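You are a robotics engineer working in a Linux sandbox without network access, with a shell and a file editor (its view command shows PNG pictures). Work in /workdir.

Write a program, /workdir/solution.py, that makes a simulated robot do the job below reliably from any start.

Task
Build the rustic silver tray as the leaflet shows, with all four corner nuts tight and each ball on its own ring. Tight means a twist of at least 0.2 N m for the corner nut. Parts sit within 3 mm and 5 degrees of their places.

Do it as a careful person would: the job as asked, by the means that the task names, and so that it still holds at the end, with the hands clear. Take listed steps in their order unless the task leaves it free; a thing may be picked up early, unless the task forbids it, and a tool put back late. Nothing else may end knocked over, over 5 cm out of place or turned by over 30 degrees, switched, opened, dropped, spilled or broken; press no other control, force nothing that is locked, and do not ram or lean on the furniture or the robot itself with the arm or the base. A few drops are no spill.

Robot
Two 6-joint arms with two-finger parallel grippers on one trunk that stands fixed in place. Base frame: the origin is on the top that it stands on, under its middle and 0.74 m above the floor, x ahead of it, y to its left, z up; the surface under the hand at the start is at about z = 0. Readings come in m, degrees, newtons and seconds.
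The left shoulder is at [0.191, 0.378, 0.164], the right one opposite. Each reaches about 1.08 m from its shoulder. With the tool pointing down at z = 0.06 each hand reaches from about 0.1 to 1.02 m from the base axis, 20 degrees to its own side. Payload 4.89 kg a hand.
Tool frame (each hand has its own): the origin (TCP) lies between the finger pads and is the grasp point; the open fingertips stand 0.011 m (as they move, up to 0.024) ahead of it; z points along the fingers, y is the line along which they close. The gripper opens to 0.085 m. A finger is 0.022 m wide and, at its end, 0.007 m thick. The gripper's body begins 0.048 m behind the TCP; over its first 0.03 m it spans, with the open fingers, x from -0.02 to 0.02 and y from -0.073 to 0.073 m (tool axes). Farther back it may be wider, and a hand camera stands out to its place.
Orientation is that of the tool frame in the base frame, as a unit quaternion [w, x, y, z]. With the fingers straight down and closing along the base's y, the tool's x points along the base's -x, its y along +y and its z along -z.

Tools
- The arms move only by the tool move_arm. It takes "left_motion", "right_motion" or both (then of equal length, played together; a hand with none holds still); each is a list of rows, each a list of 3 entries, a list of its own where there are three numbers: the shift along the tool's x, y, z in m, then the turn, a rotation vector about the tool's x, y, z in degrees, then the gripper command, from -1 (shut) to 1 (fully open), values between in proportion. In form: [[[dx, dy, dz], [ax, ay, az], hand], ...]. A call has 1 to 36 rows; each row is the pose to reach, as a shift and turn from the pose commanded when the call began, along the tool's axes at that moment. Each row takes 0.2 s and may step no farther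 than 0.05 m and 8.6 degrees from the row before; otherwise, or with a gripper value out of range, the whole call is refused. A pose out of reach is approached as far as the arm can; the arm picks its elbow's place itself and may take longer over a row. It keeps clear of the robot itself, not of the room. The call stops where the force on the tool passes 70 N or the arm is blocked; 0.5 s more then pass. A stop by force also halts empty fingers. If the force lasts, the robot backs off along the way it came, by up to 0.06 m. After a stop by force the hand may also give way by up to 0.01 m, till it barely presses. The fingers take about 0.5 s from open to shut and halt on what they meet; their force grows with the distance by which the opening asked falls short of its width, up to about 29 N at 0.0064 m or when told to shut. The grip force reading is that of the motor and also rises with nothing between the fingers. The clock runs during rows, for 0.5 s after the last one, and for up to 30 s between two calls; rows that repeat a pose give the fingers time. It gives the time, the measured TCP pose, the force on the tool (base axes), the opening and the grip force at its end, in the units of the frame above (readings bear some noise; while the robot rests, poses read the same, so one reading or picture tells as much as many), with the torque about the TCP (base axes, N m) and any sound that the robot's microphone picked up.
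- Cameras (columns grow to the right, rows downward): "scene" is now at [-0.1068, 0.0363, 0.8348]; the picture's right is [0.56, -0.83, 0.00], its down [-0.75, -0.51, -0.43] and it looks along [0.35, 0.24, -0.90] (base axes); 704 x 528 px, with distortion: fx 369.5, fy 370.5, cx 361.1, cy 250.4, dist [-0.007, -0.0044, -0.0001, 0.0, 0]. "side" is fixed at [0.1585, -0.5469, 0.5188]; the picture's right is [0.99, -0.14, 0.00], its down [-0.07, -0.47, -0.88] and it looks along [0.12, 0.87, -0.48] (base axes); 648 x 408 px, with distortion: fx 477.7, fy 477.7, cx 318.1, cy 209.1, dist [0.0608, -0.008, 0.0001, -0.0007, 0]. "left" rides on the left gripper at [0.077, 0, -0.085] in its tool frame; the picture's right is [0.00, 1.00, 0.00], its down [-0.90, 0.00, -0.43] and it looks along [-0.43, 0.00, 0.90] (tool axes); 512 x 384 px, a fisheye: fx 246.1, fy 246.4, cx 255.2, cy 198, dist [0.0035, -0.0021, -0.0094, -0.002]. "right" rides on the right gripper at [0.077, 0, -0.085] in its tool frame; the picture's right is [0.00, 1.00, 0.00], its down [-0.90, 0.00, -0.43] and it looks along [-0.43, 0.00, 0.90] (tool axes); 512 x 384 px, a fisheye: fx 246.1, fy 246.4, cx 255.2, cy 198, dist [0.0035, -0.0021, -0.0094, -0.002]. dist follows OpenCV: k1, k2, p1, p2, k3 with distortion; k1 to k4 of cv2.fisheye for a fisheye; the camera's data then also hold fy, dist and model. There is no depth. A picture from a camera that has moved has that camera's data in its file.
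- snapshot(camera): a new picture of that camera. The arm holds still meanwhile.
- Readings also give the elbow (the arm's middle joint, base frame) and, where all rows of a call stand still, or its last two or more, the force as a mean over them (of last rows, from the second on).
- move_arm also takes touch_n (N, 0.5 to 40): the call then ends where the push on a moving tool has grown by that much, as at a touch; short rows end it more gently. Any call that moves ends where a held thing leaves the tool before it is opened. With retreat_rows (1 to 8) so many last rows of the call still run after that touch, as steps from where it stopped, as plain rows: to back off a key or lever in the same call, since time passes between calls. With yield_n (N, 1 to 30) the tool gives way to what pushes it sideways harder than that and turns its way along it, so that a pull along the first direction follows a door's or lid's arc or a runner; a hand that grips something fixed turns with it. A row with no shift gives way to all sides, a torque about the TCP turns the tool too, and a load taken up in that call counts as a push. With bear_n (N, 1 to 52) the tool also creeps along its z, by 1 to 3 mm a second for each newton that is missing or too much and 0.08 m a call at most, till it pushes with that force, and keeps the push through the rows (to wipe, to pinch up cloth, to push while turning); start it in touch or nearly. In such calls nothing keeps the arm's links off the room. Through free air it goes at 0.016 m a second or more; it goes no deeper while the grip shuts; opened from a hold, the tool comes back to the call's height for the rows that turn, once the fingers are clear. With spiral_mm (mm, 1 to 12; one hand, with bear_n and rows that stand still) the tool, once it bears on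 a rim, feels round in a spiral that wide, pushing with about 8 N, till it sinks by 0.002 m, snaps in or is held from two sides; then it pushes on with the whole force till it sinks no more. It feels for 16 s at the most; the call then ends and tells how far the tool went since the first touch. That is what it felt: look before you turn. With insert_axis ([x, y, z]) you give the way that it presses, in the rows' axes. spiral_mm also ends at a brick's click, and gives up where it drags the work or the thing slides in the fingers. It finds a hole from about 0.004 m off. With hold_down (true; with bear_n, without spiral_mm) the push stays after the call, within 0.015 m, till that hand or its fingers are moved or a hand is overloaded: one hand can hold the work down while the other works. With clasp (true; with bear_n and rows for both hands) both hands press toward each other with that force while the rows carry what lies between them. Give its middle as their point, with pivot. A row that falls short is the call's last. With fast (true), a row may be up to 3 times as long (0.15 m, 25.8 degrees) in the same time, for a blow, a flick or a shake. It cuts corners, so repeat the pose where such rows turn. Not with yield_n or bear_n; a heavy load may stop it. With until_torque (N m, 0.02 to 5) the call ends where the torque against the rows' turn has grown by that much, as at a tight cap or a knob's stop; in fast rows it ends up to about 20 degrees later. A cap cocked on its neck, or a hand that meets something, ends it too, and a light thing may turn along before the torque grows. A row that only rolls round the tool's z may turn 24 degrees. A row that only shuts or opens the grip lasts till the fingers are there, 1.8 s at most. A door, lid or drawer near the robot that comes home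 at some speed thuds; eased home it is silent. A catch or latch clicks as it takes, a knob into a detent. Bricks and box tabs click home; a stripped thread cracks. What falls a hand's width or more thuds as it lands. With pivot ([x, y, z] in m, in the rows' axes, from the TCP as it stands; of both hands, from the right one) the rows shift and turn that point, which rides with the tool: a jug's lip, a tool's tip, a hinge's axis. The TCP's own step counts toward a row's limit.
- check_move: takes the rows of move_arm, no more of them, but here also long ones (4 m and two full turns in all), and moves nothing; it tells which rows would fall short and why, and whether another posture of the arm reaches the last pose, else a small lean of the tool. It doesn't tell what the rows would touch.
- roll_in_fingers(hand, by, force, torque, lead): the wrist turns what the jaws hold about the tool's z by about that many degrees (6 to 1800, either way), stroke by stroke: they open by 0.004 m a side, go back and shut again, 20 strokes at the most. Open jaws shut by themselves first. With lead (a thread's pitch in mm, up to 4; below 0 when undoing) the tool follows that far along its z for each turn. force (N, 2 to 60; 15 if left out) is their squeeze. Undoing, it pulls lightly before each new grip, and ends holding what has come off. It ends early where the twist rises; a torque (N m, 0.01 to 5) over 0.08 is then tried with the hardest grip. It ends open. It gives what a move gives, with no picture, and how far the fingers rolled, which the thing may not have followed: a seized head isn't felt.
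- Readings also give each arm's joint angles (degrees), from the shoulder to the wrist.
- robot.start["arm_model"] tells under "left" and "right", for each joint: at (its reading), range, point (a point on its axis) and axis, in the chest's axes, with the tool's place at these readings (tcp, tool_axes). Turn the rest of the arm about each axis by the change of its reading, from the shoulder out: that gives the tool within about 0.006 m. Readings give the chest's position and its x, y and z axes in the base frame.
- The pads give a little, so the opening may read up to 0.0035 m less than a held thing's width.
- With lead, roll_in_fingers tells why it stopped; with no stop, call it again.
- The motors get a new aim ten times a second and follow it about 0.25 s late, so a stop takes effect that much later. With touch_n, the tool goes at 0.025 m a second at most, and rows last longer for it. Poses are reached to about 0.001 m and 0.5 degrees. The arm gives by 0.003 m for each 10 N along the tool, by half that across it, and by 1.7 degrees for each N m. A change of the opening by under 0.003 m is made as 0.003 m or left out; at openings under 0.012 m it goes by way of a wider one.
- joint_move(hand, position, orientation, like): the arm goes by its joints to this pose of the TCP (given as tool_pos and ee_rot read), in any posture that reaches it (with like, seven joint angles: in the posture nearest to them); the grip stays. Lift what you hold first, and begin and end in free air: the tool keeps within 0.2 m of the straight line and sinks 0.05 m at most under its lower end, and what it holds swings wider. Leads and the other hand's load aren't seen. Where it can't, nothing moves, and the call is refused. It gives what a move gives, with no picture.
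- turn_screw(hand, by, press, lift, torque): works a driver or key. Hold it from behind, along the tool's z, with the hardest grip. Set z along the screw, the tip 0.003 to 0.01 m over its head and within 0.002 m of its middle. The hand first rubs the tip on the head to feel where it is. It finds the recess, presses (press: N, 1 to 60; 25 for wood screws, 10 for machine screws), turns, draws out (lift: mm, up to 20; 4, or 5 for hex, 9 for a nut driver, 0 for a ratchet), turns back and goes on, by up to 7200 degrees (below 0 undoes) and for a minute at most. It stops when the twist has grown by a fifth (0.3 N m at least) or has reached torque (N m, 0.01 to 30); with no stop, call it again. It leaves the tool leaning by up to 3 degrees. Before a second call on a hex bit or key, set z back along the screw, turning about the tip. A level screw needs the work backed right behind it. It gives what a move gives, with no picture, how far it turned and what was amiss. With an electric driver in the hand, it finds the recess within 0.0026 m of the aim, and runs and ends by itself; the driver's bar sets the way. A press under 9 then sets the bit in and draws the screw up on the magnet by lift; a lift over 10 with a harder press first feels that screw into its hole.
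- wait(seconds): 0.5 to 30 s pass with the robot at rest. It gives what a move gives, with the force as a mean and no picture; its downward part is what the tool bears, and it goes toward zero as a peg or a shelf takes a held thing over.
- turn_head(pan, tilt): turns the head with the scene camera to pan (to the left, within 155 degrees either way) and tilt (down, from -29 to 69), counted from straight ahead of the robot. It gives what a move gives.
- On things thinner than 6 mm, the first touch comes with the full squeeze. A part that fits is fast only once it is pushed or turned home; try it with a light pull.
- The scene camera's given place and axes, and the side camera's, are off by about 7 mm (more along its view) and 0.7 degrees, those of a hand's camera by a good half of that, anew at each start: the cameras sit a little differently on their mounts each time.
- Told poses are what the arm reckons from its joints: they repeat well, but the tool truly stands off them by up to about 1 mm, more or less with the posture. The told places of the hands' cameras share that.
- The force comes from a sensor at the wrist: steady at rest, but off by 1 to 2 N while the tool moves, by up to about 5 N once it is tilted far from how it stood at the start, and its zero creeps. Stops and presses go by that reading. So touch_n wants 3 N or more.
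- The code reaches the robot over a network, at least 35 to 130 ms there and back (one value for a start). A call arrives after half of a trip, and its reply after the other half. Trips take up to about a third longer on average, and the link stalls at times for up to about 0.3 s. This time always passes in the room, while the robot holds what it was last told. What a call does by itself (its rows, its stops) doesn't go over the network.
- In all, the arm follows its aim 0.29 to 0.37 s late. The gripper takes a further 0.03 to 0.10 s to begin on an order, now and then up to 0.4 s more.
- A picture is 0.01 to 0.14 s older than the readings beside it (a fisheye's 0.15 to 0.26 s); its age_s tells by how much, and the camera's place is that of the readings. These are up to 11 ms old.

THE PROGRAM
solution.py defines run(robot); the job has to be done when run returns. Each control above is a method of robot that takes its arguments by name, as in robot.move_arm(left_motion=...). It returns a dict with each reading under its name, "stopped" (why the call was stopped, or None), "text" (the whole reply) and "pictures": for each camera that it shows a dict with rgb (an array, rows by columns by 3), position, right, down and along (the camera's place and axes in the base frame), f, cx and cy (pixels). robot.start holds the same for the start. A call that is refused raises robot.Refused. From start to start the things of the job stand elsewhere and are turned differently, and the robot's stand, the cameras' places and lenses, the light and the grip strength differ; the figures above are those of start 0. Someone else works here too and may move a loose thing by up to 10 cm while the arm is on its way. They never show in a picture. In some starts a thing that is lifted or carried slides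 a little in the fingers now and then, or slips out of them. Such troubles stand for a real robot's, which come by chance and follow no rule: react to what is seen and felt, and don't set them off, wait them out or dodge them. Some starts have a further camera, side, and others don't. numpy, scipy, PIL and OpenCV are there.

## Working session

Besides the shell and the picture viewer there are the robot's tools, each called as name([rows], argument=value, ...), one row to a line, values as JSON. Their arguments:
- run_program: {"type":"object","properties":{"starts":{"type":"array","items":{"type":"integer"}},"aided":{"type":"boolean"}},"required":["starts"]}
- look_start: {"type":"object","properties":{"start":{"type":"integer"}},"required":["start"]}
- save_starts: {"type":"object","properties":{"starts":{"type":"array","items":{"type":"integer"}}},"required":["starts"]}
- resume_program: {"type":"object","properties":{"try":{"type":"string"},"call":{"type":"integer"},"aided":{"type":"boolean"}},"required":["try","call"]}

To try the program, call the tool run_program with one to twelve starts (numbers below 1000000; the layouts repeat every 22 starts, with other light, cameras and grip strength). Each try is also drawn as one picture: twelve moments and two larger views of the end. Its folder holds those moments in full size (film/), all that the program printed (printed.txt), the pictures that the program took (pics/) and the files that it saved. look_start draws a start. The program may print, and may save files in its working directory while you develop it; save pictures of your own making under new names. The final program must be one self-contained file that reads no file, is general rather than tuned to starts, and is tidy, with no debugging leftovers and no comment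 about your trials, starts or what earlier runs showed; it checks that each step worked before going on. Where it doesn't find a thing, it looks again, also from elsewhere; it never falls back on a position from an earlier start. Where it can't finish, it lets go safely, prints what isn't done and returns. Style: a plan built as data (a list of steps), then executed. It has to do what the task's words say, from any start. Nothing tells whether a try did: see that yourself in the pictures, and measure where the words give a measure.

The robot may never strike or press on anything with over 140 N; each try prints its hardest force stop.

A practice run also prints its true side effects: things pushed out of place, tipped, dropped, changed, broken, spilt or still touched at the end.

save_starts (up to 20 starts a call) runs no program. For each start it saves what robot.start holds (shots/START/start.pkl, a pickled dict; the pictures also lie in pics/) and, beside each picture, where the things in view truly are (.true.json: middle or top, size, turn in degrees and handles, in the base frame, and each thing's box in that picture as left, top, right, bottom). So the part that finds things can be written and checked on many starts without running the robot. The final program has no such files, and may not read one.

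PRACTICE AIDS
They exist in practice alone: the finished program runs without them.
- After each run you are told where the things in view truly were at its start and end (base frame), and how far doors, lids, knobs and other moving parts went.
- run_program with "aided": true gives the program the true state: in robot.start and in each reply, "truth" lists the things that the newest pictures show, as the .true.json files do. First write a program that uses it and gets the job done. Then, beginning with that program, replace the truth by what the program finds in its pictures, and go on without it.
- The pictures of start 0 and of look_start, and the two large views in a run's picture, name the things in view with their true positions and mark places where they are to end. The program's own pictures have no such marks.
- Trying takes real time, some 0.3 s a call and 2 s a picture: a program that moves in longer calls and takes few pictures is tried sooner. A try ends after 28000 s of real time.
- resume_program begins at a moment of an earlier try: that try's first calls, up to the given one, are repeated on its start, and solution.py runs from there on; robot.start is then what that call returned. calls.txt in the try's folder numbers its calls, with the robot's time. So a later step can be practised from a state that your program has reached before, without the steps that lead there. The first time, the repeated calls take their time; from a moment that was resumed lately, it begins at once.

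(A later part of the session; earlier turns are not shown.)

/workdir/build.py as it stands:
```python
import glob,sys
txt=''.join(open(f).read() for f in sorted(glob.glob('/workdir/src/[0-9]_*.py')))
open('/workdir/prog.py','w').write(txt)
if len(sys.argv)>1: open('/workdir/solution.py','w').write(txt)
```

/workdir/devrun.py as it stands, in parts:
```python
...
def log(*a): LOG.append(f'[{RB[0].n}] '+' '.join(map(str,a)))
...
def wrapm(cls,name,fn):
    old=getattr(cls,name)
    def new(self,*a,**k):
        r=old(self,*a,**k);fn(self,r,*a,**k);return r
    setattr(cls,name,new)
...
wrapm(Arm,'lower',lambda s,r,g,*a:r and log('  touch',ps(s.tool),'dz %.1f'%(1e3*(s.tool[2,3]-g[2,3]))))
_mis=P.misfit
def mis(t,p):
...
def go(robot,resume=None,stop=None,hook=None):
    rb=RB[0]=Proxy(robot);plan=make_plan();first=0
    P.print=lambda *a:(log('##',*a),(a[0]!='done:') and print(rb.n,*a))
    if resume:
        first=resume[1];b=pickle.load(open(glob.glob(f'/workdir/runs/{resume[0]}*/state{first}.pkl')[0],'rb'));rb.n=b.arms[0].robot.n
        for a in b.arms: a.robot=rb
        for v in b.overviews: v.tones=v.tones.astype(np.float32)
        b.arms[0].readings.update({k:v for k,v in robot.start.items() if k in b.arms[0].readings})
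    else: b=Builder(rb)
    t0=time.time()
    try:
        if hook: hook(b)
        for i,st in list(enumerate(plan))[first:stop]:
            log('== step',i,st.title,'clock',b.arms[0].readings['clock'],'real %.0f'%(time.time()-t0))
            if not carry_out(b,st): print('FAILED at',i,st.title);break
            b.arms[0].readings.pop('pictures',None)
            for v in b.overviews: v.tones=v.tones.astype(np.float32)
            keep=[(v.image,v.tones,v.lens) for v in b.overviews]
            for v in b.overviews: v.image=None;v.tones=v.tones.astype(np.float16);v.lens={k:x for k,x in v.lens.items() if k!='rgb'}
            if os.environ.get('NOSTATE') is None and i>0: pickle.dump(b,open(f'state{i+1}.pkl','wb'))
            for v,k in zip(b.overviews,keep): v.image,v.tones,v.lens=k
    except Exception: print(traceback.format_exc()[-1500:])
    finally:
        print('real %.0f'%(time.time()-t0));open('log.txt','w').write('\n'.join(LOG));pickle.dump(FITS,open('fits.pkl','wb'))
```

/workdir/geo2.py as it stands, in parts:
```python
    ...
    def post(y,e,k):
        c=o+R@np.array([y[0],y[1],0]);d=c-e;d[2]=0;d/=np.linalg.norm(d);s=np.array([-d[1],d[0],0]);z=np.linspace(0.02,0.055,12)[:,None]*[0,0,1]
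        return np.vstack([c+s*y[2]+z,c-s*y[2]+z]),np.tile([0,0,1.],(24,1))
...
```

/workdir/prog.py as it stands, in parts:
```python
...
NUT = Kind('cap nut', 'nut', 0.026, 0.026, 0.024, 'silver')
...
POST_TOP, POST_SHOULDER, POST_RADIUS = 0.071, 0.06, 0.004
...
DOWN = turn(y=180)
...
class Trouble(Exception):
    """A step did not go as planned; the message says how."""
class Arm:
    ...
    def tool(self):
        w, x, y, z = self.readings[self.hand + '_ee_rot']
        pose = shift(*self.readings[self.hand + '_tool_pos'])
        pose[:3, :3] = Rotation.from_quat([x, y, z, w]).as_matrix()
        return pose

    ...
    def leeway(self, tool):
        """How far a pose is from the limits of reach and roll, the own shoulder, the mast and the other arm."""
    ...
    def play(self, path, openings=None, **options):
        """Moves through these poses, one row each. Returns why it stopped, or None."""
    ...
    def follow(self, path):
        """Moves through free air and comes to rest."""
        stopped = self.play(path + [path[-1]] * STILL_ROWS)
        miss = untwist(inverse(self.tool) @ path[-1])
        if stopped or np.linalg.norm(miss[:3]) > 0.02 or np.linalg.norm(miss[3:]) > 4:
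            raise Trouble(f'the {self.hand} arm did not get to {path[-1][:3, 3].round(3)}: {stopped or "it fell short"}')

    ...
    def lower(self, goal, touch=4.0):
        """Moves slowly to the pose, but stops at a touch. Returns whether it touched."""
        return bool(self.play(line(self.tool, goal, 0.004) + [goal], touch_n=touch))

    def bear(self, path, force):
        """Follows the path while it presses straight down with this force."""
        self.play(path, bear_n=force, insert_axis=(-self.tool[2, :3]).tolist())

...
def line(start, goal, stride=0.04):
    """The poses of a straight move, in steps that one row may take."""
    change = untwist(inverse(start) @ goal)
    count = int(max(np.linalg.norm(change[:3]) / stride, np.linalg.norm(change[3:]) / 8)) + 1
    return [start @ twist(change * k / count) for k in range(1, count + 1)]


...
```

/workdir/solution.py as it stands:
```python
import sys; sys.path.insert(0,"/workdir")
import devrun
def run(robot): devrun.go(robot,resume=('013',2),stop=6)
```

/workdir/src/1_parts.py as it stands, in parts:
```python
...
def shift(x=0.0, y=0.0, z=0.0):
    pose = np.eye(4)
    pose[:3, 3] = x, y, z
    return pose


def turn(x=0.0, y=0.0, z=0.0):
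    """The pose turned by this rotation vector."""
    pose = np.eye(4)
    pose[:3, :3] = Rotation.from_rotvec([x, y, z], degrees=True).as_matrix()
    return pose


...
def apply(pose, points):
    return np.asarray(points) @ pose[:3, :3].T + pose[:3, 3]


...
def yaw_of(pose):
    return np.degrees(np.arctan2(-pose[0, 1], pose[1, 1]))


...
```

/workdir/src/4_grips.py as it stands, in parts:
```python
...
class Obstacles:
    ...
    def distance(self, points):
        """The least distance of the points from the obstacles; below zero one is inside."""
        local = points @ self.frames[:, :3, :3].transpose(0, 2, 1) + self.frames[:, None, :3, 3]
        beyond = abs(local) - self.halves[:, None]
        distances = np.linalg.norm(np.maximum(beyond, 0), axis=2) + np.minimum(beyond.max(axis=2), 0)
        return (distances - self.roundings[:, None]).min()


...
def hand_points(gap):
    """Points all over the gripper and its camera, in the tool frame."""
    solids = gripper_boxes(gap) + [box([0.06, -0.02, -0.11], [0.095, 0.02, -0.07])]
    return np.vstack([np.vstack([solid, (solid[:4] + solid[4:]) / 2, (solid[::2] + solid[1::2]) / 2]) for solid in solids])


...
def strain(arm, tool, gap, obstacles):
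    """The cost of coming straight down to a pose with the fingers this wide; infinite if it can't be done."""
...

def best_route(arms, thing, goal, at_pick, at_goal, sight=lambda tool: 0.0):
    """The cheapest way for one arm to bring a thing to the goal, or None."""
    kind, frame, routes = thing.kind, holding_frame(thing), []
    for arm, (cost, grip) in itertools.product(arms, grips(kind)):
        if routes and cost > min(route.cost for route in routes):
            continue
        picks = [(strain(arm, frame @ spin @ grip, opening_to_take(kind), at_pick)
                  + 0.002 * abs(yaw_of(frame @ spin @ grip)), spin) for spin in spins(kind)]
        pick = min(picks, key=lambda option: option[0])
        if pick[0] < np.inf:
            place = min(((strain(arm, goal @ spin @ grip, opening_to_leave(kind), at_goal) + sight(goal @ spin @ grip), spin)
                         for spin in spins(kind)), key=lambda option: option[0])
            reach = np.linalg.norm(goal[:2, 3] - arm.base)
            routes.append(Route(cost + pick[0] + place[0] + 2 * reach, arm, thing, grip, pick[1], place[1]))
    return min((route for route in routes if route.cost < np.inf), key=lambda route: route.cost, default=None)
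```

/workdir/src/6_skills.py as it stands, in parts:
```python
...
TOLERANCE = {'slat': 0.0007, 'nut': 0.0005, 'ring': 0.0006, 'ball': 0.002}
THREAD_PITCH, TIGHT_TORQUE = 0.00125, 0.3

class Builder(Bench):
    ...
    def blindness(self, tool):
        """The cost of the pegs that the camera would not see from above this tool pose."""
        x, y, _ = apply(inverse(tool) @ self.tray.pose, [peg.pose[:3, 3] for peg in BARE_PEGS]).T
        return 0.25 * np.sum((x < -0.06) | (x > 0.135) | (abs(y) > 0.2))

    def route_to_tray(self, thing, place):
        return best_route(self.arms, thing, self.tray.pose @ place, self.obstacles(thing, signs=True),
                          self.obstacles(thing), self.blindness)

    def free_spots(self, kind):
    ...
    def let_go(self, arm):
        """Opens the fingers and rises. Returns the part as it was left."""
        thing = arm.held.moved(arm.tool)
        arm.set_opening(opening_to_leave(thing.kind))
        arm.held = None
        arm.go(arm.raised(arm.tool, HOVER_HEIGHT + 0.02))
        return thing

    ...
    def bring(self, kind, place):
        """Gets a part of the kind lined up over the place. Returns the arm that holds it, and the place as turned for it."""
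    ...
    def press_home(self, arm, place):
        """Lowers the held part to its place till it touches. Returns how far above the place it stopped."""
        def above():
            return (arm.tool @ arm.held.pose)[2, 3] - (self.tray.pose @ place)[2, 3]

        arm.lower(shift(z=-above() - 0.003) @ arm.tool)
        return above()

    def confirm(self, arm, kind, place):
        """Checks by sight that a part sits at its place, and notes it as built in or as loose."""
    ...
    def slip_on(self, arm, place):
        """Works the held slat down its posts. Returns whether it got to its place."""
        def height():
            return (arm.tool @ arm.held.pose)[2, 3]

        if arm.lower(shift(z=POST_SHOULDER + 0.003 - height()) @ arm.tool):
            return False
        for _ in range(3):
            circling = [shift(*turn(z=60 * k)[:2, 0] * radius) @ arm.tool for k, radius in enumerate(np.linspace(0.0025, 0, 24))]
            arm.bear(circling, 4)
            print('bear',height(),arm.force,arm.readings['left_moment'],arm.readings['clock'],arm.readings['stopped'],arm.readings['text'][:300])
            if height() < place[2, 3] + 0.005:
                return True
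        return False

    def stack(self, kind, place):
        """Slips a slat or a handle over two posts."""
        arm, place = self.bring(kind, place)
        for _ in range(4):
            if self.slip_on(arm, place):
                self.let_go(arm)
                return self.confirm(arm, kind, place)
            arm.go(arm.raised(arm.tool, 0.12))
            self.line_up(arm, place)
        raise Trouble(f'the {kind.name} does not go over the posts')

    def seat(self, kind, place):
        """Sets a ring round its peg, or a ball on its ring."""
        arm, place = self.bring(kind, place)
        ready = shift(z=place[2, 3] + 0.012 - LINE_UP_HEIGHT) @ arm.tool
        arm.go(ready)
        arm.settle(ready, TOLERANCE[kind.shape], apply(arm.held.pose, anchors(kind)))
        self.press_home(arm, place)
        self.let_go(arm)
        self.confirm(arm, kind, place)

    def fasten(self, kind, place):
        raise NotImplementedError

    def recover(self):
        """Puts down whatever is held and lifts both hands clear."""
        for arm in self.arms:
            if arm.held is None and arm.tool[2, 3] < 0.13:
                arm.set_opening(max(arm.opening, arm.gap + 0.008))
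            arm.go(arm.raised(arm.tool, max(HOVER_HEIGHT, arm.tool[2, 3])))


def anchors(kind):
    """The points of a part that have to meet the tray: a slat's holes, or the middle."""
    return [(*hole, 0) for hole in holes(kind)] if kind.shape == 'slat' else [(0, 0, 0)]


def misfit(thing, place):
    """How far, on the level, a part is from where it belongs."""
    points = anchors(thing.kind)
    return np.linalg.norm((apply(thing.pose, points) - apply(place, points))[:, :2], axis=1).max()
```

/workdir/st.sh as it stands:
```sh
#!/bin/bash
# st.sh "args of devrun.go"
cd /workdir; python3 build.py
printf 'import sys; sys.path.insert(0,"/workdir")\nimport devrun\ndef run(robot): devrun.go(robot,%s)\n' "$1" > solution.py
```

```bash
cd /workdir && grep -v "track True" runs/016_start16/log.txt | grep -v "^left_\|^$" | cut -c1-150 | head -40; python3 - <<'EOF'
p='src/6_skills.py';s=open(p).read()
a=s.index('        for _ in range(3):\n            circling');b=s.index('    def stack(')
s=s[:a]+'''        for _ in range(3):
            radii = np.linspace(0.0025, 0, 24)
            arm.bear([shift(*turn(z=60 * k)[:2, 0] * radius) @ arm.tool for k, radius in enumerate(radii)], 4)
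            if height() < POST_SHOULDER - 0.004:
                arm.lower(shift(z=place[2, 3] - 0.002 - height()) @ arm.tool, 8)
            if height() < place[2, 3] + 0.005:
                return True
        return False

'''+s[b:]
open(p,'w').write(s)
p='devrun.py';s=open(p).read()
s=s.replace("_mis=P.misfit","""def hz(a): return 'held z %.1f'%(1e3*(a.tool@a.held.pose)[2,3]) if a.held else ''
def ft(a): return f"F{a.force} M{np.array(a.readings[a.hand+'_moment'])} gap {a.gap}"
wrapm(Arm,'bear',lambda s,r,*a:log('  bear',hz(s),ft(s)))
wrapm(Builder,'slip_on',lambda s,r,a,p:log('  slip_on',r,hz(a),ft(a)))
_mis=P.misfit""")
open(p,'w').write(s)
EOF
./st.sh "resume=('013',2),stop=10"
```

```text
[47] == step 2 layer 1: long slat 1 clock 161.4 real 0
[47] choose long slat left cost 1.20 (317.9,668.7,9.2 y-0.12 t0.1) tool (287.9,668.7,36.9 y-0.12 t0.1) -> (311.5,354.5,40.0 y-1.76 t0.0)
[51]   examine True (318.3,668.9,8.9 y-0.14 t0.2) 0.95
[56]   held [-30.15   1.05  28.08   0.    -0.     0.28] 0.94 gap 0.0221
[58]   held [-30.1    1.05  28.08   0.    -0.     0.28] 0.67 gap 0.0221
[63]   held [-30.07   1.05  28.08   0.    -0.     0.28] 0.76 gap 0.0221
[63]   misfit 1.36 line_up 0.76 [-0.33 -0.49 65.05 -0.11 -0.    0.38]
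[68]   held [-30.07   1.05  28.08   0.    -0.     0.28] 0.71 gap 0.0221
[68]   misfit 1.02 line_up 0.71 [-0.68  0.32 64.83 -0.11 -0.12 -0.2 ]
[73]   held [-30.2    1.05  28.08   0.    -0.     0.28] 0.67 gap 0.0221
[73]   misfit 1.09 line_up 0.67 [-0.07  0.51 64.82 -0.11 -0.23  0.26]
[75]   held [-30.08   1.05  28.08   0.    -0.     0.28] 0.75 gap 0.0221
[75]   misfit 0.64 line_up 0.75 [-0.14 -0.18 65.64  0.11  0.46 -0.2 ]
[77] ## bear 0.05006435638810659 [ 0.2 -0.5  0.4] [0.07, 0.05, -0.01] 214.9 None clock: 214.9
[78] ## bear 0.034464356388106604 [ 0.2 -0.1  0.5] [0.02, 0.04, -0.01] 220.4 None clock: 220.4
[79] ## bear 0.019564356388106597 [-0.2 -0.6  0.6] [0.09, -0.02, 0.0] 226.0 None clock: 226.0
[82]   held [-30.07   1.05  28.08   0.    -0.     0.28] 0.59 gap 0.0221
[84]   held [-30.23   1.05  28.08   0.    -0.     0.28] 0.72 gap 0.0221
[84]   misfit 0.67 line_up 0.72 [-0.15 -0.08 64.58 -0.11 -0.   -0.26]
[86] ## bear 0.05272523963821152 [ 0.  -0.3  0.6] [0.04, 0.01, 0.0] 240.6 None clock: 240.6
[87] ## bear 0.040025239638211516 [ 0.1 -0.2  0.6] [0.03, 0.03, -0.01] 246.2 None clock: 246.2
[88] ## bear 0.022025239638211524 [ 0.  -0.2  0.3] [0.02, 0.01, 0.0] 251.8 None clock: 251.8
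[91]   held [-30.34   1.05  28.08   0.    -0.     0.28] 0.68 gap 0.0221
[94]   held [-30.37   1.05  28.08   0.    -0.     0.28] 0.74 gap 0.0221
[94]   misfit 0.56 line_up 0.74 [ 0.19  0.03 65.11 -0.12  0.11  0.23]
[96] ## bear 0.05158629002182531 [-0.2  0.   0.7] [-0.01, -0.02, -0.01] 268.2 None clock: 268.2
[97] ## bear 0.03888629002182531 [0.3 0.2 0.3] [-0.03, 0.05, -0.01] 273.8 None clock: 273.8
[98] ## bear 0.021986290021825314 [0.2 0.  0.7] [0.01, 0.03, 0.0] 279.3 None clock: 279.3
[101]   held [-30.24   1.05  28.08   0.    -0.     0.28] 0.64 gap 0.0221
[106]   held [-30.28   1.05  28.08   0.    -0.     0.28] 0.76 gap 0.0221
[106]   misfit 0.87 line_up 0.76 [-0.3  -0.58 64.5   0.46  0.12 -0.11]
[111]   held [-30.32   1.05  28.08   0.    -0.     0.28] 0.66 gap 0.0221
[111]   misfit 0.71 line_up 0.66 [-0.43  0.24 64.94  0.   -0.23 -0.15]
[113] ## bear 0.049502828972844026 [ 0.2 -0.1  0.7] [0.03, 0.04, 0.0] 307.8 None clock: 307.8
[114] ## bear 0.033602828972844015 [0.2 0.3 0.9] [-0.02, 0.04, -0.01] 313.4 None clock: 313.4
[115] ## bear 0.020402828972844015 [0.2 0.1 0.3] [-0.01, 0.04, 0.0] 318.9 None clock: 318.9
[118]   held [-30.46   1.05  28.08   0.     0.     0.28] 0.63 gap 0.0221
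[123]   held [-30.37   1.05  28.08   0.     0.     0.28] 0.76 gap 0.0221
[123]   misfit 0.77 line_up 0.76 [ 0.14  0.04 64.34  0.12 -0.46  0.33]
[123] ## layer 1: long slat 1: the long slat does not go over the posts
```

resume_program(try="013_start16", call=47)

```text
start 16: the program ran to its end; ended at 549 s after 205 calls; force stops 0; side effects: none; picture: runs/017_start16/film.png
truly, at the start (base frame, m): plank floor middle [0.299, 0.356, 0.035], turned 10.0 degrees; long slat middle [0.318, 0.53, 0.014], turned 0.0 degrees; long slat middle [0.318, 0.576, 0.014], turned 0.0 degrees; long slat middle [0.318, 0.622, 0.014], turned 0.0 degrees; long slat middle [0.318, 0.668, 0.014], turned 0.0 degrees; short slat middle [0.303, 0.714, 0.014], turned 0.0 degrees; short slat middle [0.298, 0.787, 0.014], turned -166.0 degrees; tray handle middle [0.303, 0.132, 0.03], turned 0.0 degrees; tray handle middle [0.303, 0.082, 0.03], turned 0.0 degrees; ball ring middle [0.226, -0.029, 0.016], turned -90.0 degrees; white plastered ball middle [0.208, -0.093, 0.033], turned -90.0 degrees; ball ring middle [0.299, -0.029, 0.016], turned -90.0 degrees; large silver ball middle [0.281, -0.093, 0.039], turned -90.0 degrees; ball ring middle [0.372, -0.029, 0.016], turned -90.0 degrees; small silver ball middle [0.365, -0.125, 0.028], turned -115.0 degrees; ball ring middle [0.445, -0.029, 0.016], turned -90.0 degrees
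truly, at the end (base frame, m): plank floor middle [0.337, 0.28, 0.035], turned -1.0 degrees; long slat middle [0.336, 0.205, 0.042], turned 179.0 degrees; long slat middle [0.339, 0.355, 0.042], turned -1.0 degrees; long slat middle [0.336, 0.205, 0.018], turned -1.0 degrees; long slat middle [0.339, 0.355, 0.018], turned -1.0 degrees; short slat middle [0.462, 0.277, 0.03], turned -91.0 degrees; short slat middle [0.213, 0.283, 0.03], turned 89.0 degrees; tray handle middle [0.462, 0.277, 0.07], turned -91.0 degrees; tray handle middle [0.212, 0.284, 0.07], turned -91.0 degrees; ball ring middle [0.226, -0.029, 0.016], turned -90.0 degrees; white plastered ball middle [0.208, -0.093, 0.033], turned -90.0 degrees; ball ring middle [0.299, -0.029, 0.016], turned -90.0 degrees; large silver ball middle [0.281, -0.093, 0.039], turned -90.0 degrees; ball ring middle [0.372, -0.029, 0.016], turned -90.0 degrees; small silver ball middle [0.365, -0.125, 0.028], turned -115.0 degrees; ball ring middle [0.445, -0.029, 0.016], turned -90.0 degrees
122 layer 2: short slat 2: the fingers missed the short slat
real 179
```

```bash
cd /workdir && grep -v "track True\|  held" runs/017_start16/log.txt | cut -c1-170; ls runs/017_start16
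```

```text
[47] == step 2 layer 1: long slat 1 clock 161.4 real 0
[47] choose long slat left cost 1.20 (317.9,668.7,9.2 y-0.12 t0.1) tool (287.9,668.7,36.9 y-0.12 t0.1) -> (311.5,354.5,40.0 y-1.76 t0.0)
[51]   examine True (318.3,668.9,8.7 y-0.13 t0.2) 0.95
[60]   misfit 0.35 line_up 0.70 [-0.21  0.23 64.55  0.12 -0.11 -0.03]
[62]   bear held z 47.5 F[ 0.  -0.4  0. ] M[ 0.07 -0.01  0.01] gap 0.0221
[63]   touch (311.6,353.4,40.8 y-1.60 t0.2) dz 2.4
[63]   slip_on True held z 12.4 F[ 0.  -0.4  1.3] M[ 0.06 -0.09  0.02] gap 0.0221
[66]   misfit 0.69 confirm 0.70 [ 0.   -0.21 -0.46 -0.    1.02 -0.22]
[66] ## done: layer 1: long slat 1
[66] == step 3 layer 1: long slat 2 clock 197.5 real 16
[66] choose long slat left cost 1.40 (318.0,622.5,9.2 y-0.08 t0.0) tool (288.0,622.5,37.0 y-0.08 t0.0) -> (307.4,204.5,40.1 y-1.75 t0.0)
[70]   examine True (318.4,623.1,9.2 y-0.15 t0.4) 0.95
[82]   misfit 1.55 line_up 0.70 [ 0.13  0.79 64.53 -0.34 -0.12 -0.34]
[85]   misfit 0.41 line_up 0.66 [-0.06  0.4  65.27  0.11  0.23  0.01]
[87]   bear held z 50.4 F[-0.2 -0.3  0.7] M[ 0.05 -0.03 -0.01] gap 0.0221
[88]   touch (306.9,203.8,41.3 y-1.38 t0.2) dz 3.4
[88]   slip_on True held z 13.5 F[-0.1 -0.3  1.6] M[ 0.05 -0.08  0.01] gap 0.0221
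[91]   misfit 0.93 confirm 0.71 [ 0.61 -0.08  0.21  0.    0.19  0.28]
[91] ## done: layer 1: long slat 2
[91] == step 4 layer 2: short slat 1 clock 244.2 real 36
[91] choose short slat left cost 1.20 (303.1,714.6,8.3 y-0.03 t0.3) tool (303.0,714.6,36.0 y-0.03 t0.3) -> (464.4,275.5,51.9 y-91.64 t0.0)
[95]   examine True (303.3,714.9,8.4 y-0.03 t0.4) 0.93
[104]   misfit 0.41 line_up 0.68 [ 0.37 -0.   52.18 -0.08 -0.24  0.14]
[106]   bear held z 50.3 F[0.3 0.  0.9] M[0.   0.04 0.  ] gap 0.0221
[107]   slip_on True held z 24.5 F[-0.6  0.1  7.2] M[-0.24  0.03  0.02] gap 0.0221
[110]   misfit 0.54 confirm 0.57 [ 0.43  0.26 -0.54  0.    0.49  0.06]
[110] ## done: layer 2: short slat 1
[110] == step 5 layer 2: short slat 2 clock 280.0 real 53
[110] choose short slat left cost 2.61 (297.2,789.3,5.5 y12.36 t0.7) tool (307.6,791.6,35.4 y12.36 t24.7) -> (213.6,272.0,54.3 y-91.55 t24.0)
[114]   examine False (298.6,785.8,9.5 y14.39 t15.7) 0.82
[114] choose short slat left cost 2.61 (298.6,785.8,9.5 y14.39 t15.7) tool (309.2,793.2,38.5 y13.93 t28.3) -> (213.6,272.0,54.3 y-91.55 t24.0)
[118]   examine True (298.6,785.4,8.9 y14.37 t17.2) 0.81
[122] ## layer 2: short slat 2: the fingers missed the short slat
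[125] choose short slat left cost 2.61 (298.6,785.4,8.9 y14.37 t17.2) tool (308.7,793.3,37.9 y13.96 t27.9) -> (213.6,272.0,54.3 y-91.55 t24.0)
[129]   note []
[129]   examine False (298.6,785.4,8.9 y14.37 t17.2) 0.81
[131]   note [('short slat', '(303.7,132.9,8.1 y-0.07 t0.3)', np.float64(0.81))]
[133]   note [('short slat', '(303.4,82.5,8.5 y-0.10 t0.3)', np.float64(0.89)), ('short slat', '(303.4,132.3,8.1 y0.02 t0.2)', np.float64(0.83))]
[135]   note []
[137]   note [('short slat', '(345.6,856.8,6.0 y10.31 t0.9)', np.float64(0.86))]
[137] choose short slat left cost 2.60 (345.6,856.8,6.0 y10.31 t0.9) tool (356.2,858.8,35.9 y10.31 t24.9) -> (213.6,272.0,54.3 y-91.55 t24.0)
[141]   examine False (347.3,860.1,1.3 y10.15 t1.8) 0.89
[141] choose short slat left cost 2.60 (347.3,860.1,1.3 y10.15 t1.8) tool (357.3,861.3,31.4 y10.14 t23.6) -> (213.6,272.0,54.3 y-91.55 t24.0)
[145]   examine True (347.3,860.5,1.9 y10.12 t2.8) 0.91
[154]   misfit 0.66 line_up 0.78 [ 0.33  0.25 52.86  0.4  -0.08  0.24]
[156]   bear held z 54.8 F[ 1.3 -0.2  1. ] M[-0.07  0.22  0.14] gap 0.0221
[157]   touch (212.9,271.2,55.9 y-91.52 t24.1) dz 3.8
[157]   slip_on True held z 25.8 F[ 1.6 -0.4  2. ] M[-0.04  0.22  0.13] gap 0.0221
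[160]   misfit 1.19 confirm 0.77 [ 1.09  0.37 -0.19  0.    0.19  0.09]
[160] ## done: layer 2: short slat 2
[160] == step 6 layer 3: long slat 1 clock 364.8 real 92
[160] choose long slat left cost 1.44 (317.8,576.4,8.4 y0.02 t0.3) tool (287.7,576.4,36.0 y0.02 t0.3) -> (310.3,355.2,64.1 y-1.46 t0.0)
[164]   examine True (318.4,577.2,9.2 y-0.11 t1.2) 0.94
[176]   misfit 0.92 line_up 0.67 [-0.52 -0.1  40.52 -0.12  0.23  0.31]
[181]   misfit 1.06 line_up 0.64 [-0.35  0.15 41.2  -0.12  0.11 -0.39]
[183]   misfit 0.47 line_up 0.61 [-0.   -0.02 41.29 -0.12  0.11  0.2 ]
[185]   bear held z 43.9 F[-0.2  0.2  0.4] M[-0.02 -0.02 -0.02] gap 0.0221
[186]   touch (309.6,354.4,64.5 y-1.38 t0.3) dz 3.6
[186]   slip_on True held z 37.5 F[0.2 0.2 1.4] M[-0.04 -0.03  0.  ] gap 0.0221
[189]   misfit 0.75 confirm 0.71 [ 0.57  0.21  0.55 -0.    0.3  -0.13]
[189] ## done: layer 3: long slat 1
[189] == step 7 layer 3: long slat 2 clock 415.5 real 114
[189] choose long slat left cost 1.60 (317.8,530.5,9.1 y-0.16 t0.1) tool (347.7,530.4,36.9 y179.84 t0.1) -> (306.1,204.8,64.0 y-1.42 t0.0)
[193]   examine True (318.6,531.0,8.3 y-0.11 t0.4) 0.94
[203]   misfit 0.76 line_up 0.35 [ 0.49  0.12 41.3  -0.11 -0.    0.21]
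[205]   bear held z 48.1 F[-0.1  0.   0.4] M[-0.01  0.02  0.  ] gap 0.0221
[206]   touch (305.2,205.6,64.3 y-1.37 t0.2) dz 2.2
[206]   slip_on True held z 36.2 F[-0.1 -0.3  1. ] M[ 0.04 -0.08  0.01] gap 0.0221
[209]   misfit 0.87 confirm 0.79 [ 0.03 -0.82  1.51 -0.   -0.24 -0.02]
[209] ## done: layer 3: long slat 2
[209] == step 8 layer 4: handle 1 clock 458.2 real 135
[209] choose handle left cost 3.85 (303.3,132.3,9.2 y-0.04 t0.2) tool (303.2,132.3,37.0 y-0.04 t0.2) -> (463.3,277.5,75.9 y-91.51 t0.0)
[213]   examine True (303.4,132.7,9.0 y-0.06 t0.1) 0.81
[223]   misfit 0.58 line_up 0.61 [-0.01 -0.3  29.2   0.   -0.    0.21]
[225]   bear held z 54.1 F[ 0.2 -0.6  0.5] M[0.09 0.03 0.  ] gap 0.0221
[226]   touch (461.6,277.0,76.6 y-91.30 t0.2) dz 2.9
[226]   slip_on True held z 48.9 F[0.2 0.1 1.5] M[ 0.01 -0.02  0.  ] gap 0.0221
[229]   misfit 1.17 confirm 0.56 [ 0.58  0.93 -0.18  0.    0.6   0.07]
[229] ## done: layer 4: handle 1
[229] == step 9 layer 4: handle 2 clock 492.0 real 153
[229] choose handle right cost 1.84 (302.4,83.1,8.2 y-0.20 t0.2) tool (302.3,83.1,35.9 y-0.20 t0.2) -> (212.7,284.3,76.2 y-91.46 t0.0)
[236]   examine True (303.1,82.3,9.1 y0.04 t0.6) 0.77
[246]   misfit 0.47 line_up 0.65 [ 0.15  0.25 29.62  0.08 -0.08  0.15]
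[248]   bear held z 48.7 F[ 0.6 -1.2  4.7] M[-0.06  0.11 -0.02] gap 0.0221
[249]   slip_on True held z 48.6 F[ 0.2 -2.1  9. ] M[-0.11  0.15 -0.01] gap 0.0221
[252]   misfit 1.16 confirm 0.51 [ 1.01  0.18 -0.76 -0.    1.54  0.34]
[252] ## done: layer 4: handle 2
calls.txt
film
film.png
fits.pkl
log.txt
pics
printed.txt
solution.py
state10.pkl
state3.pkl
state4.pkl
state5.pkl
state6.pkl
state7.pkl
state8.pkl
state9.pkl
```

```bash
cd /workdir && python3 vf.py 017 "[114,118,129,141,203,252]" 3 512
```

```text
(no output)
```

View /workdir/v/m1.png

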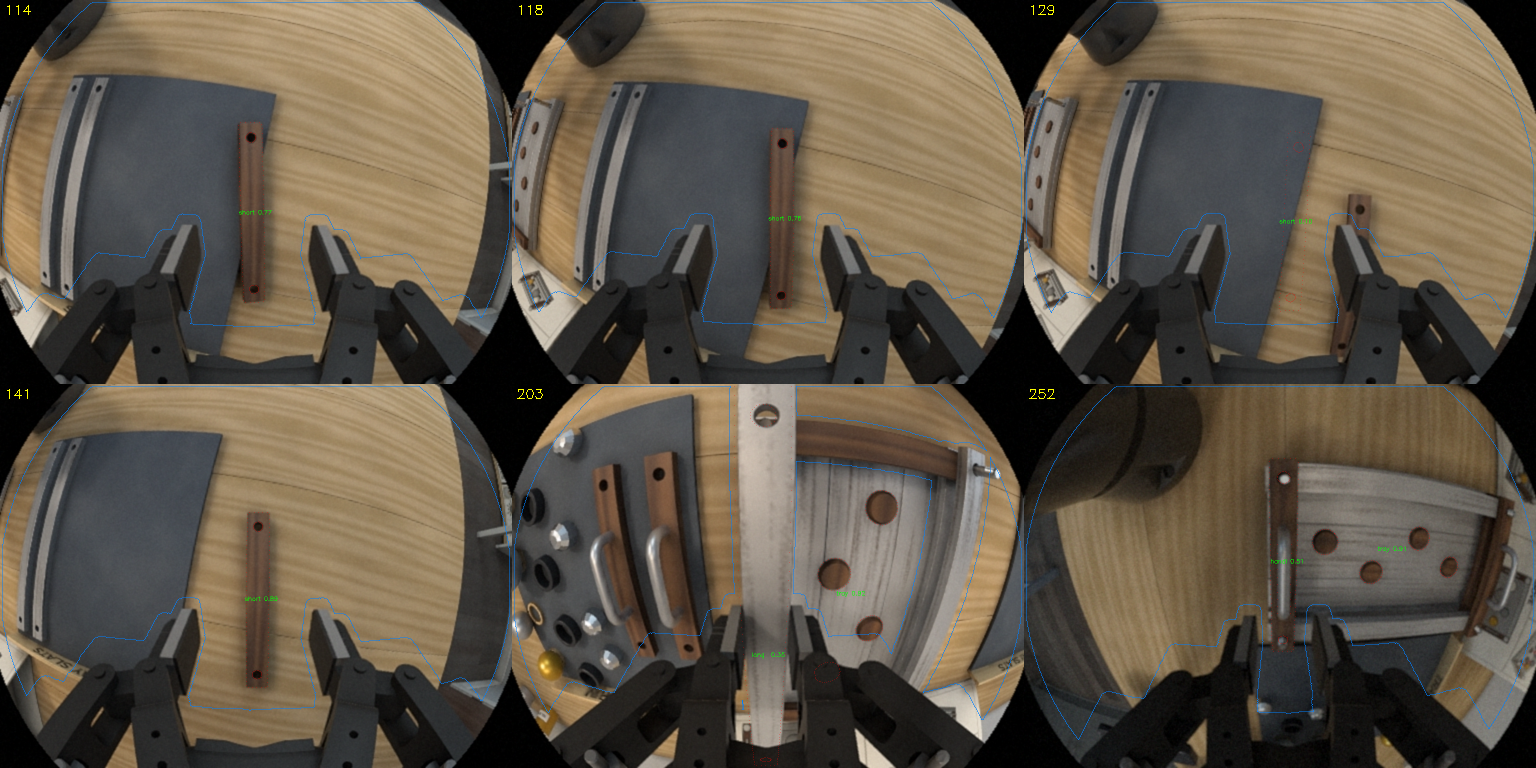

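```bash
cd /workdir && grep -l roll_in runs/*/solution.py; for r in $(grep -l roll_in runs/*/solution.py); do d=$(dirname $r); echo == $d; grep -n "roll_in" -B6 -A4 $r | head -40; grep -i "roll\|stroke" $d/printed.txt | cut -c1-400 | head -8; grep roll $d/calls.txt -B1| head; done
```

```text
runs/006_start0/solution.py
== runs/006_start0
27-        grab(n,0.0345,0.045,90)
28-        c=F+u*0.125*sx+v*0.075*sy
29-        arc(b,h,c+[0,0,0.14],0); snap()
30-        r=exact(c+[off,0,0.104],down()); snap()
31-        r=b.go(h,here()-[0,0,0.03],step=0.003,touch_n=5); print('touch',brief(r,h)); snap()
32-        for k in range(6):
33:            r=b.last=robot.roll_in_fingers(hand=h,by=360 if k<2 else 1440,force=25,torque=0.35,lead=1.25); print('roll',brief(r,h)); print('   ',r['text'].split('head pan')[1]); snap()
34-            if r['stopped']:break
35-        print(r.keys())
36-        b.go(h,here(),g=G(0.04));b.go(h,c+[0,0,0.14]);snap()
37-    grab((0.2983,-0.0285),0.034,0.055,90)
roll 53.7 [0.3727, 0.2089, 0.0934] [0.004, -0.002, 1.0, -0.001] F[0.5, 1.8, -1.1] M[-0.23, 0.07, -0.03] gap 0.0408 0.1 stop None
fingers rolled: 360.0
strokes: 4
roll 83.2 [0.3728, 0.2088, 0.092] [0.007, -0.003, 1.0, -0.003] F[0.3, 1.2, -0.6] M[-0.17, 0.01, 0.0] gap 0.0408 0.0 stop None
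fingers rolled: 360.0
strokes: 4
roll 148.6 [0.3717, 0.208, 0.088] [0.001, 0.984, 0.177, 0.004] F[-0.8, 0.7, -0.8] M[-0.08, -0.12, -0.01] gap 0.0408 0.0 stop None
fingers rolled: 1060.0
20 25.0 s snapshot
21 53.7 s roll_in_fingers
22 53.8 s snapshot
23 83.2 s roll_in_fingers
24 83.3 s snapshot
25 148.6 s roll_in_fingers
26 148.6 s snapshot
27 211.9 s roll_in_fingers
28 211.9 s snapshot
29 256.4 s roll_in_fingers
```

```bash
cd /workdir && tail -n +8 runs/006_start0/printed.txt | cut -c1-330 | head -50
```

```text
    , tilt: [34.3, 64.8]
fingers rolled: 360.0
strokes: 4
roll 148.6 [0.3717, 0.208, 0.088] [0.001, 0.984, 0.177, 0.004] F[-0.8, 0.7, -0.8] M[-0.08, -0.12, -0.01] gap 0.0408 0.0 stop None
    , tilt: [34.3, 64.8]
fingers rolled: 1060.0
strokes: 7
roll 211.9 [0.3717, 0.2091, 0.0858] [0.004, 0.694, 0.72, -0.004] F[-1.0, 0.6, 0.2] M[-0.04, -0.16, -0.02] gap 0.04 0.1 stop None
    , tilt: [34.3, 64.8]
fingers rolled: 649.0
strokes: 6
roll 256.4 [0.3693, 0.2058, 0.0818] [0.006, 0.761, 0.649, -0.002] F[-0.8, 1.1, -0.6] M[-0.14, -0.13, -0.02] gap 0.0 23.2 stop the grip shut on nothing
    , tilt: [34.3, 64.8]
fingers rolled: 270.0
strokes: 4
stopped: the grip shut on nothing
dict_keys(['stopped', 'text', 'clock', 'left_tool_pos', 'left_ee_rot', 'left_wrist_force', 'left_mean force', 'left_moment', 'left_finger_gap', 'left_gripper_force', 'left_joint angles', 'left_elbow', 'right_tool_pos', 'right_ee_rot', 'right_wrist_force', 'right_mean force', 'right_moment', 'right_finger_gap', 'right_gripper_for
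grip 270.5 [0.3244, 0.0256, 0.0348] [-0.001, 0.708, -0.706, 0.001] F[-0.7, 1.3, 0.0] M[-0.15, -0.13, 0.0] gap 0.0267 29.2 stop None
touch 280.8 [0.2247, 0.2059, 0.0744] [0.001, 0.0, 1.0, 0.001] F[-0.2, -0.2, -0.9] M[0.05, -0.05, -0.01] gap 0.0267 29.0 stop None
roll 302.2 [0.2239, 0.2054, 0.0705] [0.002, -0.088, 0.996, -0.004] F[-0.5, 1.5, 0.1] M[-0.19, -0.08, 0.0] gap 0.0 21.6 stop the grip shut on nothing
    , tilt: [34.3, 64.8]
fingers rolled: 170.0
strokes: 2
stopped: the grip shut on nothing
dict_keys(['stopped', 'text', 'clock', 'left_tool_pos', 'left_ee_rot', 'left_wrist_force', 'left_mean force', 'left_moment', 'left_finger_gap', 'left_gripper_force', 'left_joint angles', 'left_elbow', 'right_tool_pos', 'right_ee_rot', 'right_wrist_force', 'right_mean force', 'right_moment', 'right_finger_gap', 'right_gripper_for
grip 313.2 [0.2982, -0.0286, 0.0341] [0.0, 0.708, -0.706, 0.0] F[-1.3, 0.8, 0.0] M[-0.1, -0.2, -0.01] gap 0.038 29.0 stop None
touch 322.4 [0.3177, 0.305, 0.0434] [0.002, 0.001, 1.0, 0.001] F[-0.5, 1.4, -0.4] M[-0.16, -0.08, 0.0] gap 0.038 28.6 stop stopped in row 5 (left hand): the force on the tool changed by as much as was asked; the commanded pose now lies on the row's line, as far along as the tool got
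grip 334.4 [0.3534, -0.0938, 0.04] [-0.004, -0.001, 1.0, 0.0] F[-1.1, 1.8, -0.2] M[-0.21, -0.17, 0.01] gap 0.0395 28.8 stop None
touch 342.4 [0.3172, 0.306, 0.0553] [0.0, -0.003, 1.0, 0.001] F[-0.5, 0.9, 1.2] M[-0.08, -0.11, -0.01] gap 0.0395 28.9 stop stopped in row 5 (left hand): the force on the tool changed by as much as was asked; the commanded pose now lies on the row's line, as far along as the tool got
```

```bash
cd /workdir && python3 - <<'EOF'
p='src/6_skills.py';s=open(p).read()
s=s.replace('''        return best_route(self.arms, thing, self.tray.pose @ place, self.obstacles(thing, signs=True),
                          self.obstacles(thing), self.blindness)
''','''        at_goal = self.obstacles(thing)

        def drawback(arm, tool):
            turns = (-30, 30) if thing.kind is NUT else ()
            return self.blindness(tool) + sum(strain(arm, tool @ turn(z=angle), STROKE_GAP, at_goal) for angle in turns)

        return best_route(self.arms, thing, self.tray.pose @ place, self.obstacles(thing, signs=True), at_goal, drawback)
''')
s=s.replace("THREAD_PITCH, TIGHT_TORQUE = 0.00125, 0.3","THREAD_PITCH, TIGHT_TORQUE, STROKE_GAP = 0.00125, 0.3, 0.034")
s=s.replace('''        raise NotImplementedError
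''','''        arm, place = self.bring(kind, place)
        if self.press_home(arm, place) > 0.0098:
            raise Trouble('the cap nut does not go onto the post')
        self.screw(arm, place)
        self.let_go(arm)
        self.confirm(arm, kind, place)

    def stroke_range(self, arm, tool):
        """How far the open fingers can roll backward and forward from this pose on a post."""
        obstacles, ends = self.obstacles(), []
        for sense in (-1, 1):
            angle = 0
            while abs(angle) < 90:
                further = tool @ turn(z=angle + 5 * sense)
                if arm.leeway(further) < 0.002 or obstacles.distance(apply(further, hand_points(STROKE_GAP))) < 0.003:
                    break
                angle += 5 * sense
            ends.append(angle)
        return ends

    def screw(self, arm, place):
        axis = shift(*(arm.tool @ arm.held.pose)[:2, 3], arm.tool[2, 3]) @ turn(z=yaw_of(arm.tool)) @ DOWN
        lowest = arm.tool[2, 3] - (arm.tool @ arm.held.pose)[2, 3] + place[2, 3]
        first, last = self.stroke_range(arm, shift(z=lowest - axis[2, 3]) @ axis)
        print('range', first, last)
        arm.follow(line(arm.tool, axis @ turn(z=first)))
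        turned = 0
        while turned < 360 * 9:
            start = arm.tool
            if turned < 360 * 5.5:
                angles = np.linspace(0, last - first, (last - first) // 23 + 2)[1:]
                arm.play([start @ shift(z=THREAD_PITCH * a / 360) @ turn(z=a) for a in [*angles, angles[-1]]], until_torque=0.2)
                print(turned, arm.tool[2, 3], arm.force, arm.readings[arm.hand + '_moment'], arm.gap, arm.readings['stopped'])
            else:
                for a in range(5, last - first + 1, 5):
                    arm.play([arm.tool @ turn(z=5)] * 2)
                    print(turned + a, yaw_of(arm.tool), arm.force, arm.readings[arm.hand + '_moment'], arm.gap, arm.readings['stopped'])
                    if abs(arm.readings[arm.hand + '_moment'][2]) > 0.5:
                        return
            turned += last - first
            depth = min(THREAD_PITCH * turned / 360, axis[2, 3] - lowest)
            angles = np.linspace(last, first, (last - first) // 23 + 2)
            back = [axis @ shift(z=depth) @ turn(z=a) for a in angles]
            back = [arm.tool @ turn(z=a - last) for a in angles] + [back[-1]] * 2
            arm.play([back[0]] * 2 + back + [back[-1]], [STROKE_GAP] * (len(back) + 2) + [0.0])
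''')
open(p,'w').write(s)
p='src/4_grips.py';s=open(p).read()
s=s.replace("sight=lambda tool: 0.0","drawback=lambda arm, tool: 0.0").replace("sight(goal @ spin @ grip)","drawback(arm, goal @ spin @ grip)")
open(p,'w').write(s)
p='devrun.py';s=open(p).read()
s=s.replace("""(a[0]!='done:') and print(rb.n,*a)""","""(isinstance(a[0],str) and ': ' in a[0]) and print(rb.n,*a)""")
open(p,'w').write(s)
EOF
./st.sh "resume=('017',10),stop=11"
```

```text
(no output)
```

resume_program(try="017_start16", call=252)

```text
start 16: the program ran to its end; ended at 1188 s after 415 calls; force stops 0; side effects: tray nut1 is still touched; picture: runs/018_start16/film.png
truly, at the start (base frame, m): plank floor middle [0.299, 0.356, 0.035], turned 10.0 degrees; long slat middle [0.318, 0.53, 0.014], turned 0.0 degrees; long slat middle [0.318, 0.576, 0.014], turned 0.0 degrees; long slat middle [0.318, 0.622, 0.014], turned 0.0 degrees; long slat middle [0.318, 0.668, 0.014], turned 0.0 degrees; short slat middle [0.303, 0.714, 0.014], turned 0.0 degrees; short slat middle [0.298, 0.787, 0.014], turned -166.0 degrees; tray handle middle [0.303, 0.132, 0.03], turned 0.0 degrees; tray handle middle [0.303, 0.082, 0.03], turned 0.0 degrees; ball ring middle [0.226, -0.029, 0.016], turned -90.0 degrees; white plastered ball middle [0.208, -0.093, 0.033], turned -90.0 degrees; ball ring middle [0.299, -0.029, 0.016], turned -90.0 degrees; large silver ball middle [0.281, -0.093, 0.039], turned -90.0 degrees; ball ring middle [0.372, -0.029, 0.016], turned -90.0 degrees; small silver ball middle [0.365, -0.125, 0.028], turned -115.0 degrees; ball ring middle [0.445, -0.029, 0.016], turned -90.0 degrees
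truly, at the end (base frame, m): plank floor middle [0.327, 0.269, 0.035], turned -12.0 degrees; long slat middle [0.31, 0.196, 0.042], turned 168.0 degrees; long slat middle [0.342, 0.342, 0.042], turned -12.0 degrees; long slat middle [0.31, 0.195, 0.018], turned -12.0 degrees; long slat middle [0.343, 0.342, 0.018], turned -12.0 degrees; short slat middle [0.449, 0.242, 0.03], turned -103.0 degrees; short slat middle [0.205, 0.296, 0.03], turned 78.0 degrees; tray handle middle [0.448, 0.242, 0.07], turned -103.0 degrees; tray handle middle [0.205, 0.296, 0.07], turned -102.0 degrees; ball ring middle [0.225, -0.031, 0.016], turned -91.0 degrees; white plastered ball middle [0.207, -0.095, 0.033], turned -91.0 degrees; ball ring middle [0.298, -0.031, 0.016], turned -91.0 degrees; large silver ball middle [0.28, -0.095, 0.039], turned -91.0 degrees; ball ring middle [0.371, -0.032, 0.016], turned -91.0 degrees; small silver ball middle [0.364, -0.127, 0.028], turned -116.0 degrees; ball ring middle [0.444, -0.032, 0.016], turned -90.0 degrees
585 cap nut 1: the cap nut does not sit at its place
609 cap nut 1: the cap nut does not go onto the post
635 cap nut 1: the cap nut does not go onto the post
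665 cap nut 1: the cap nut does not go onto the post
FAILED at 10 cap nut 1
real 513
```

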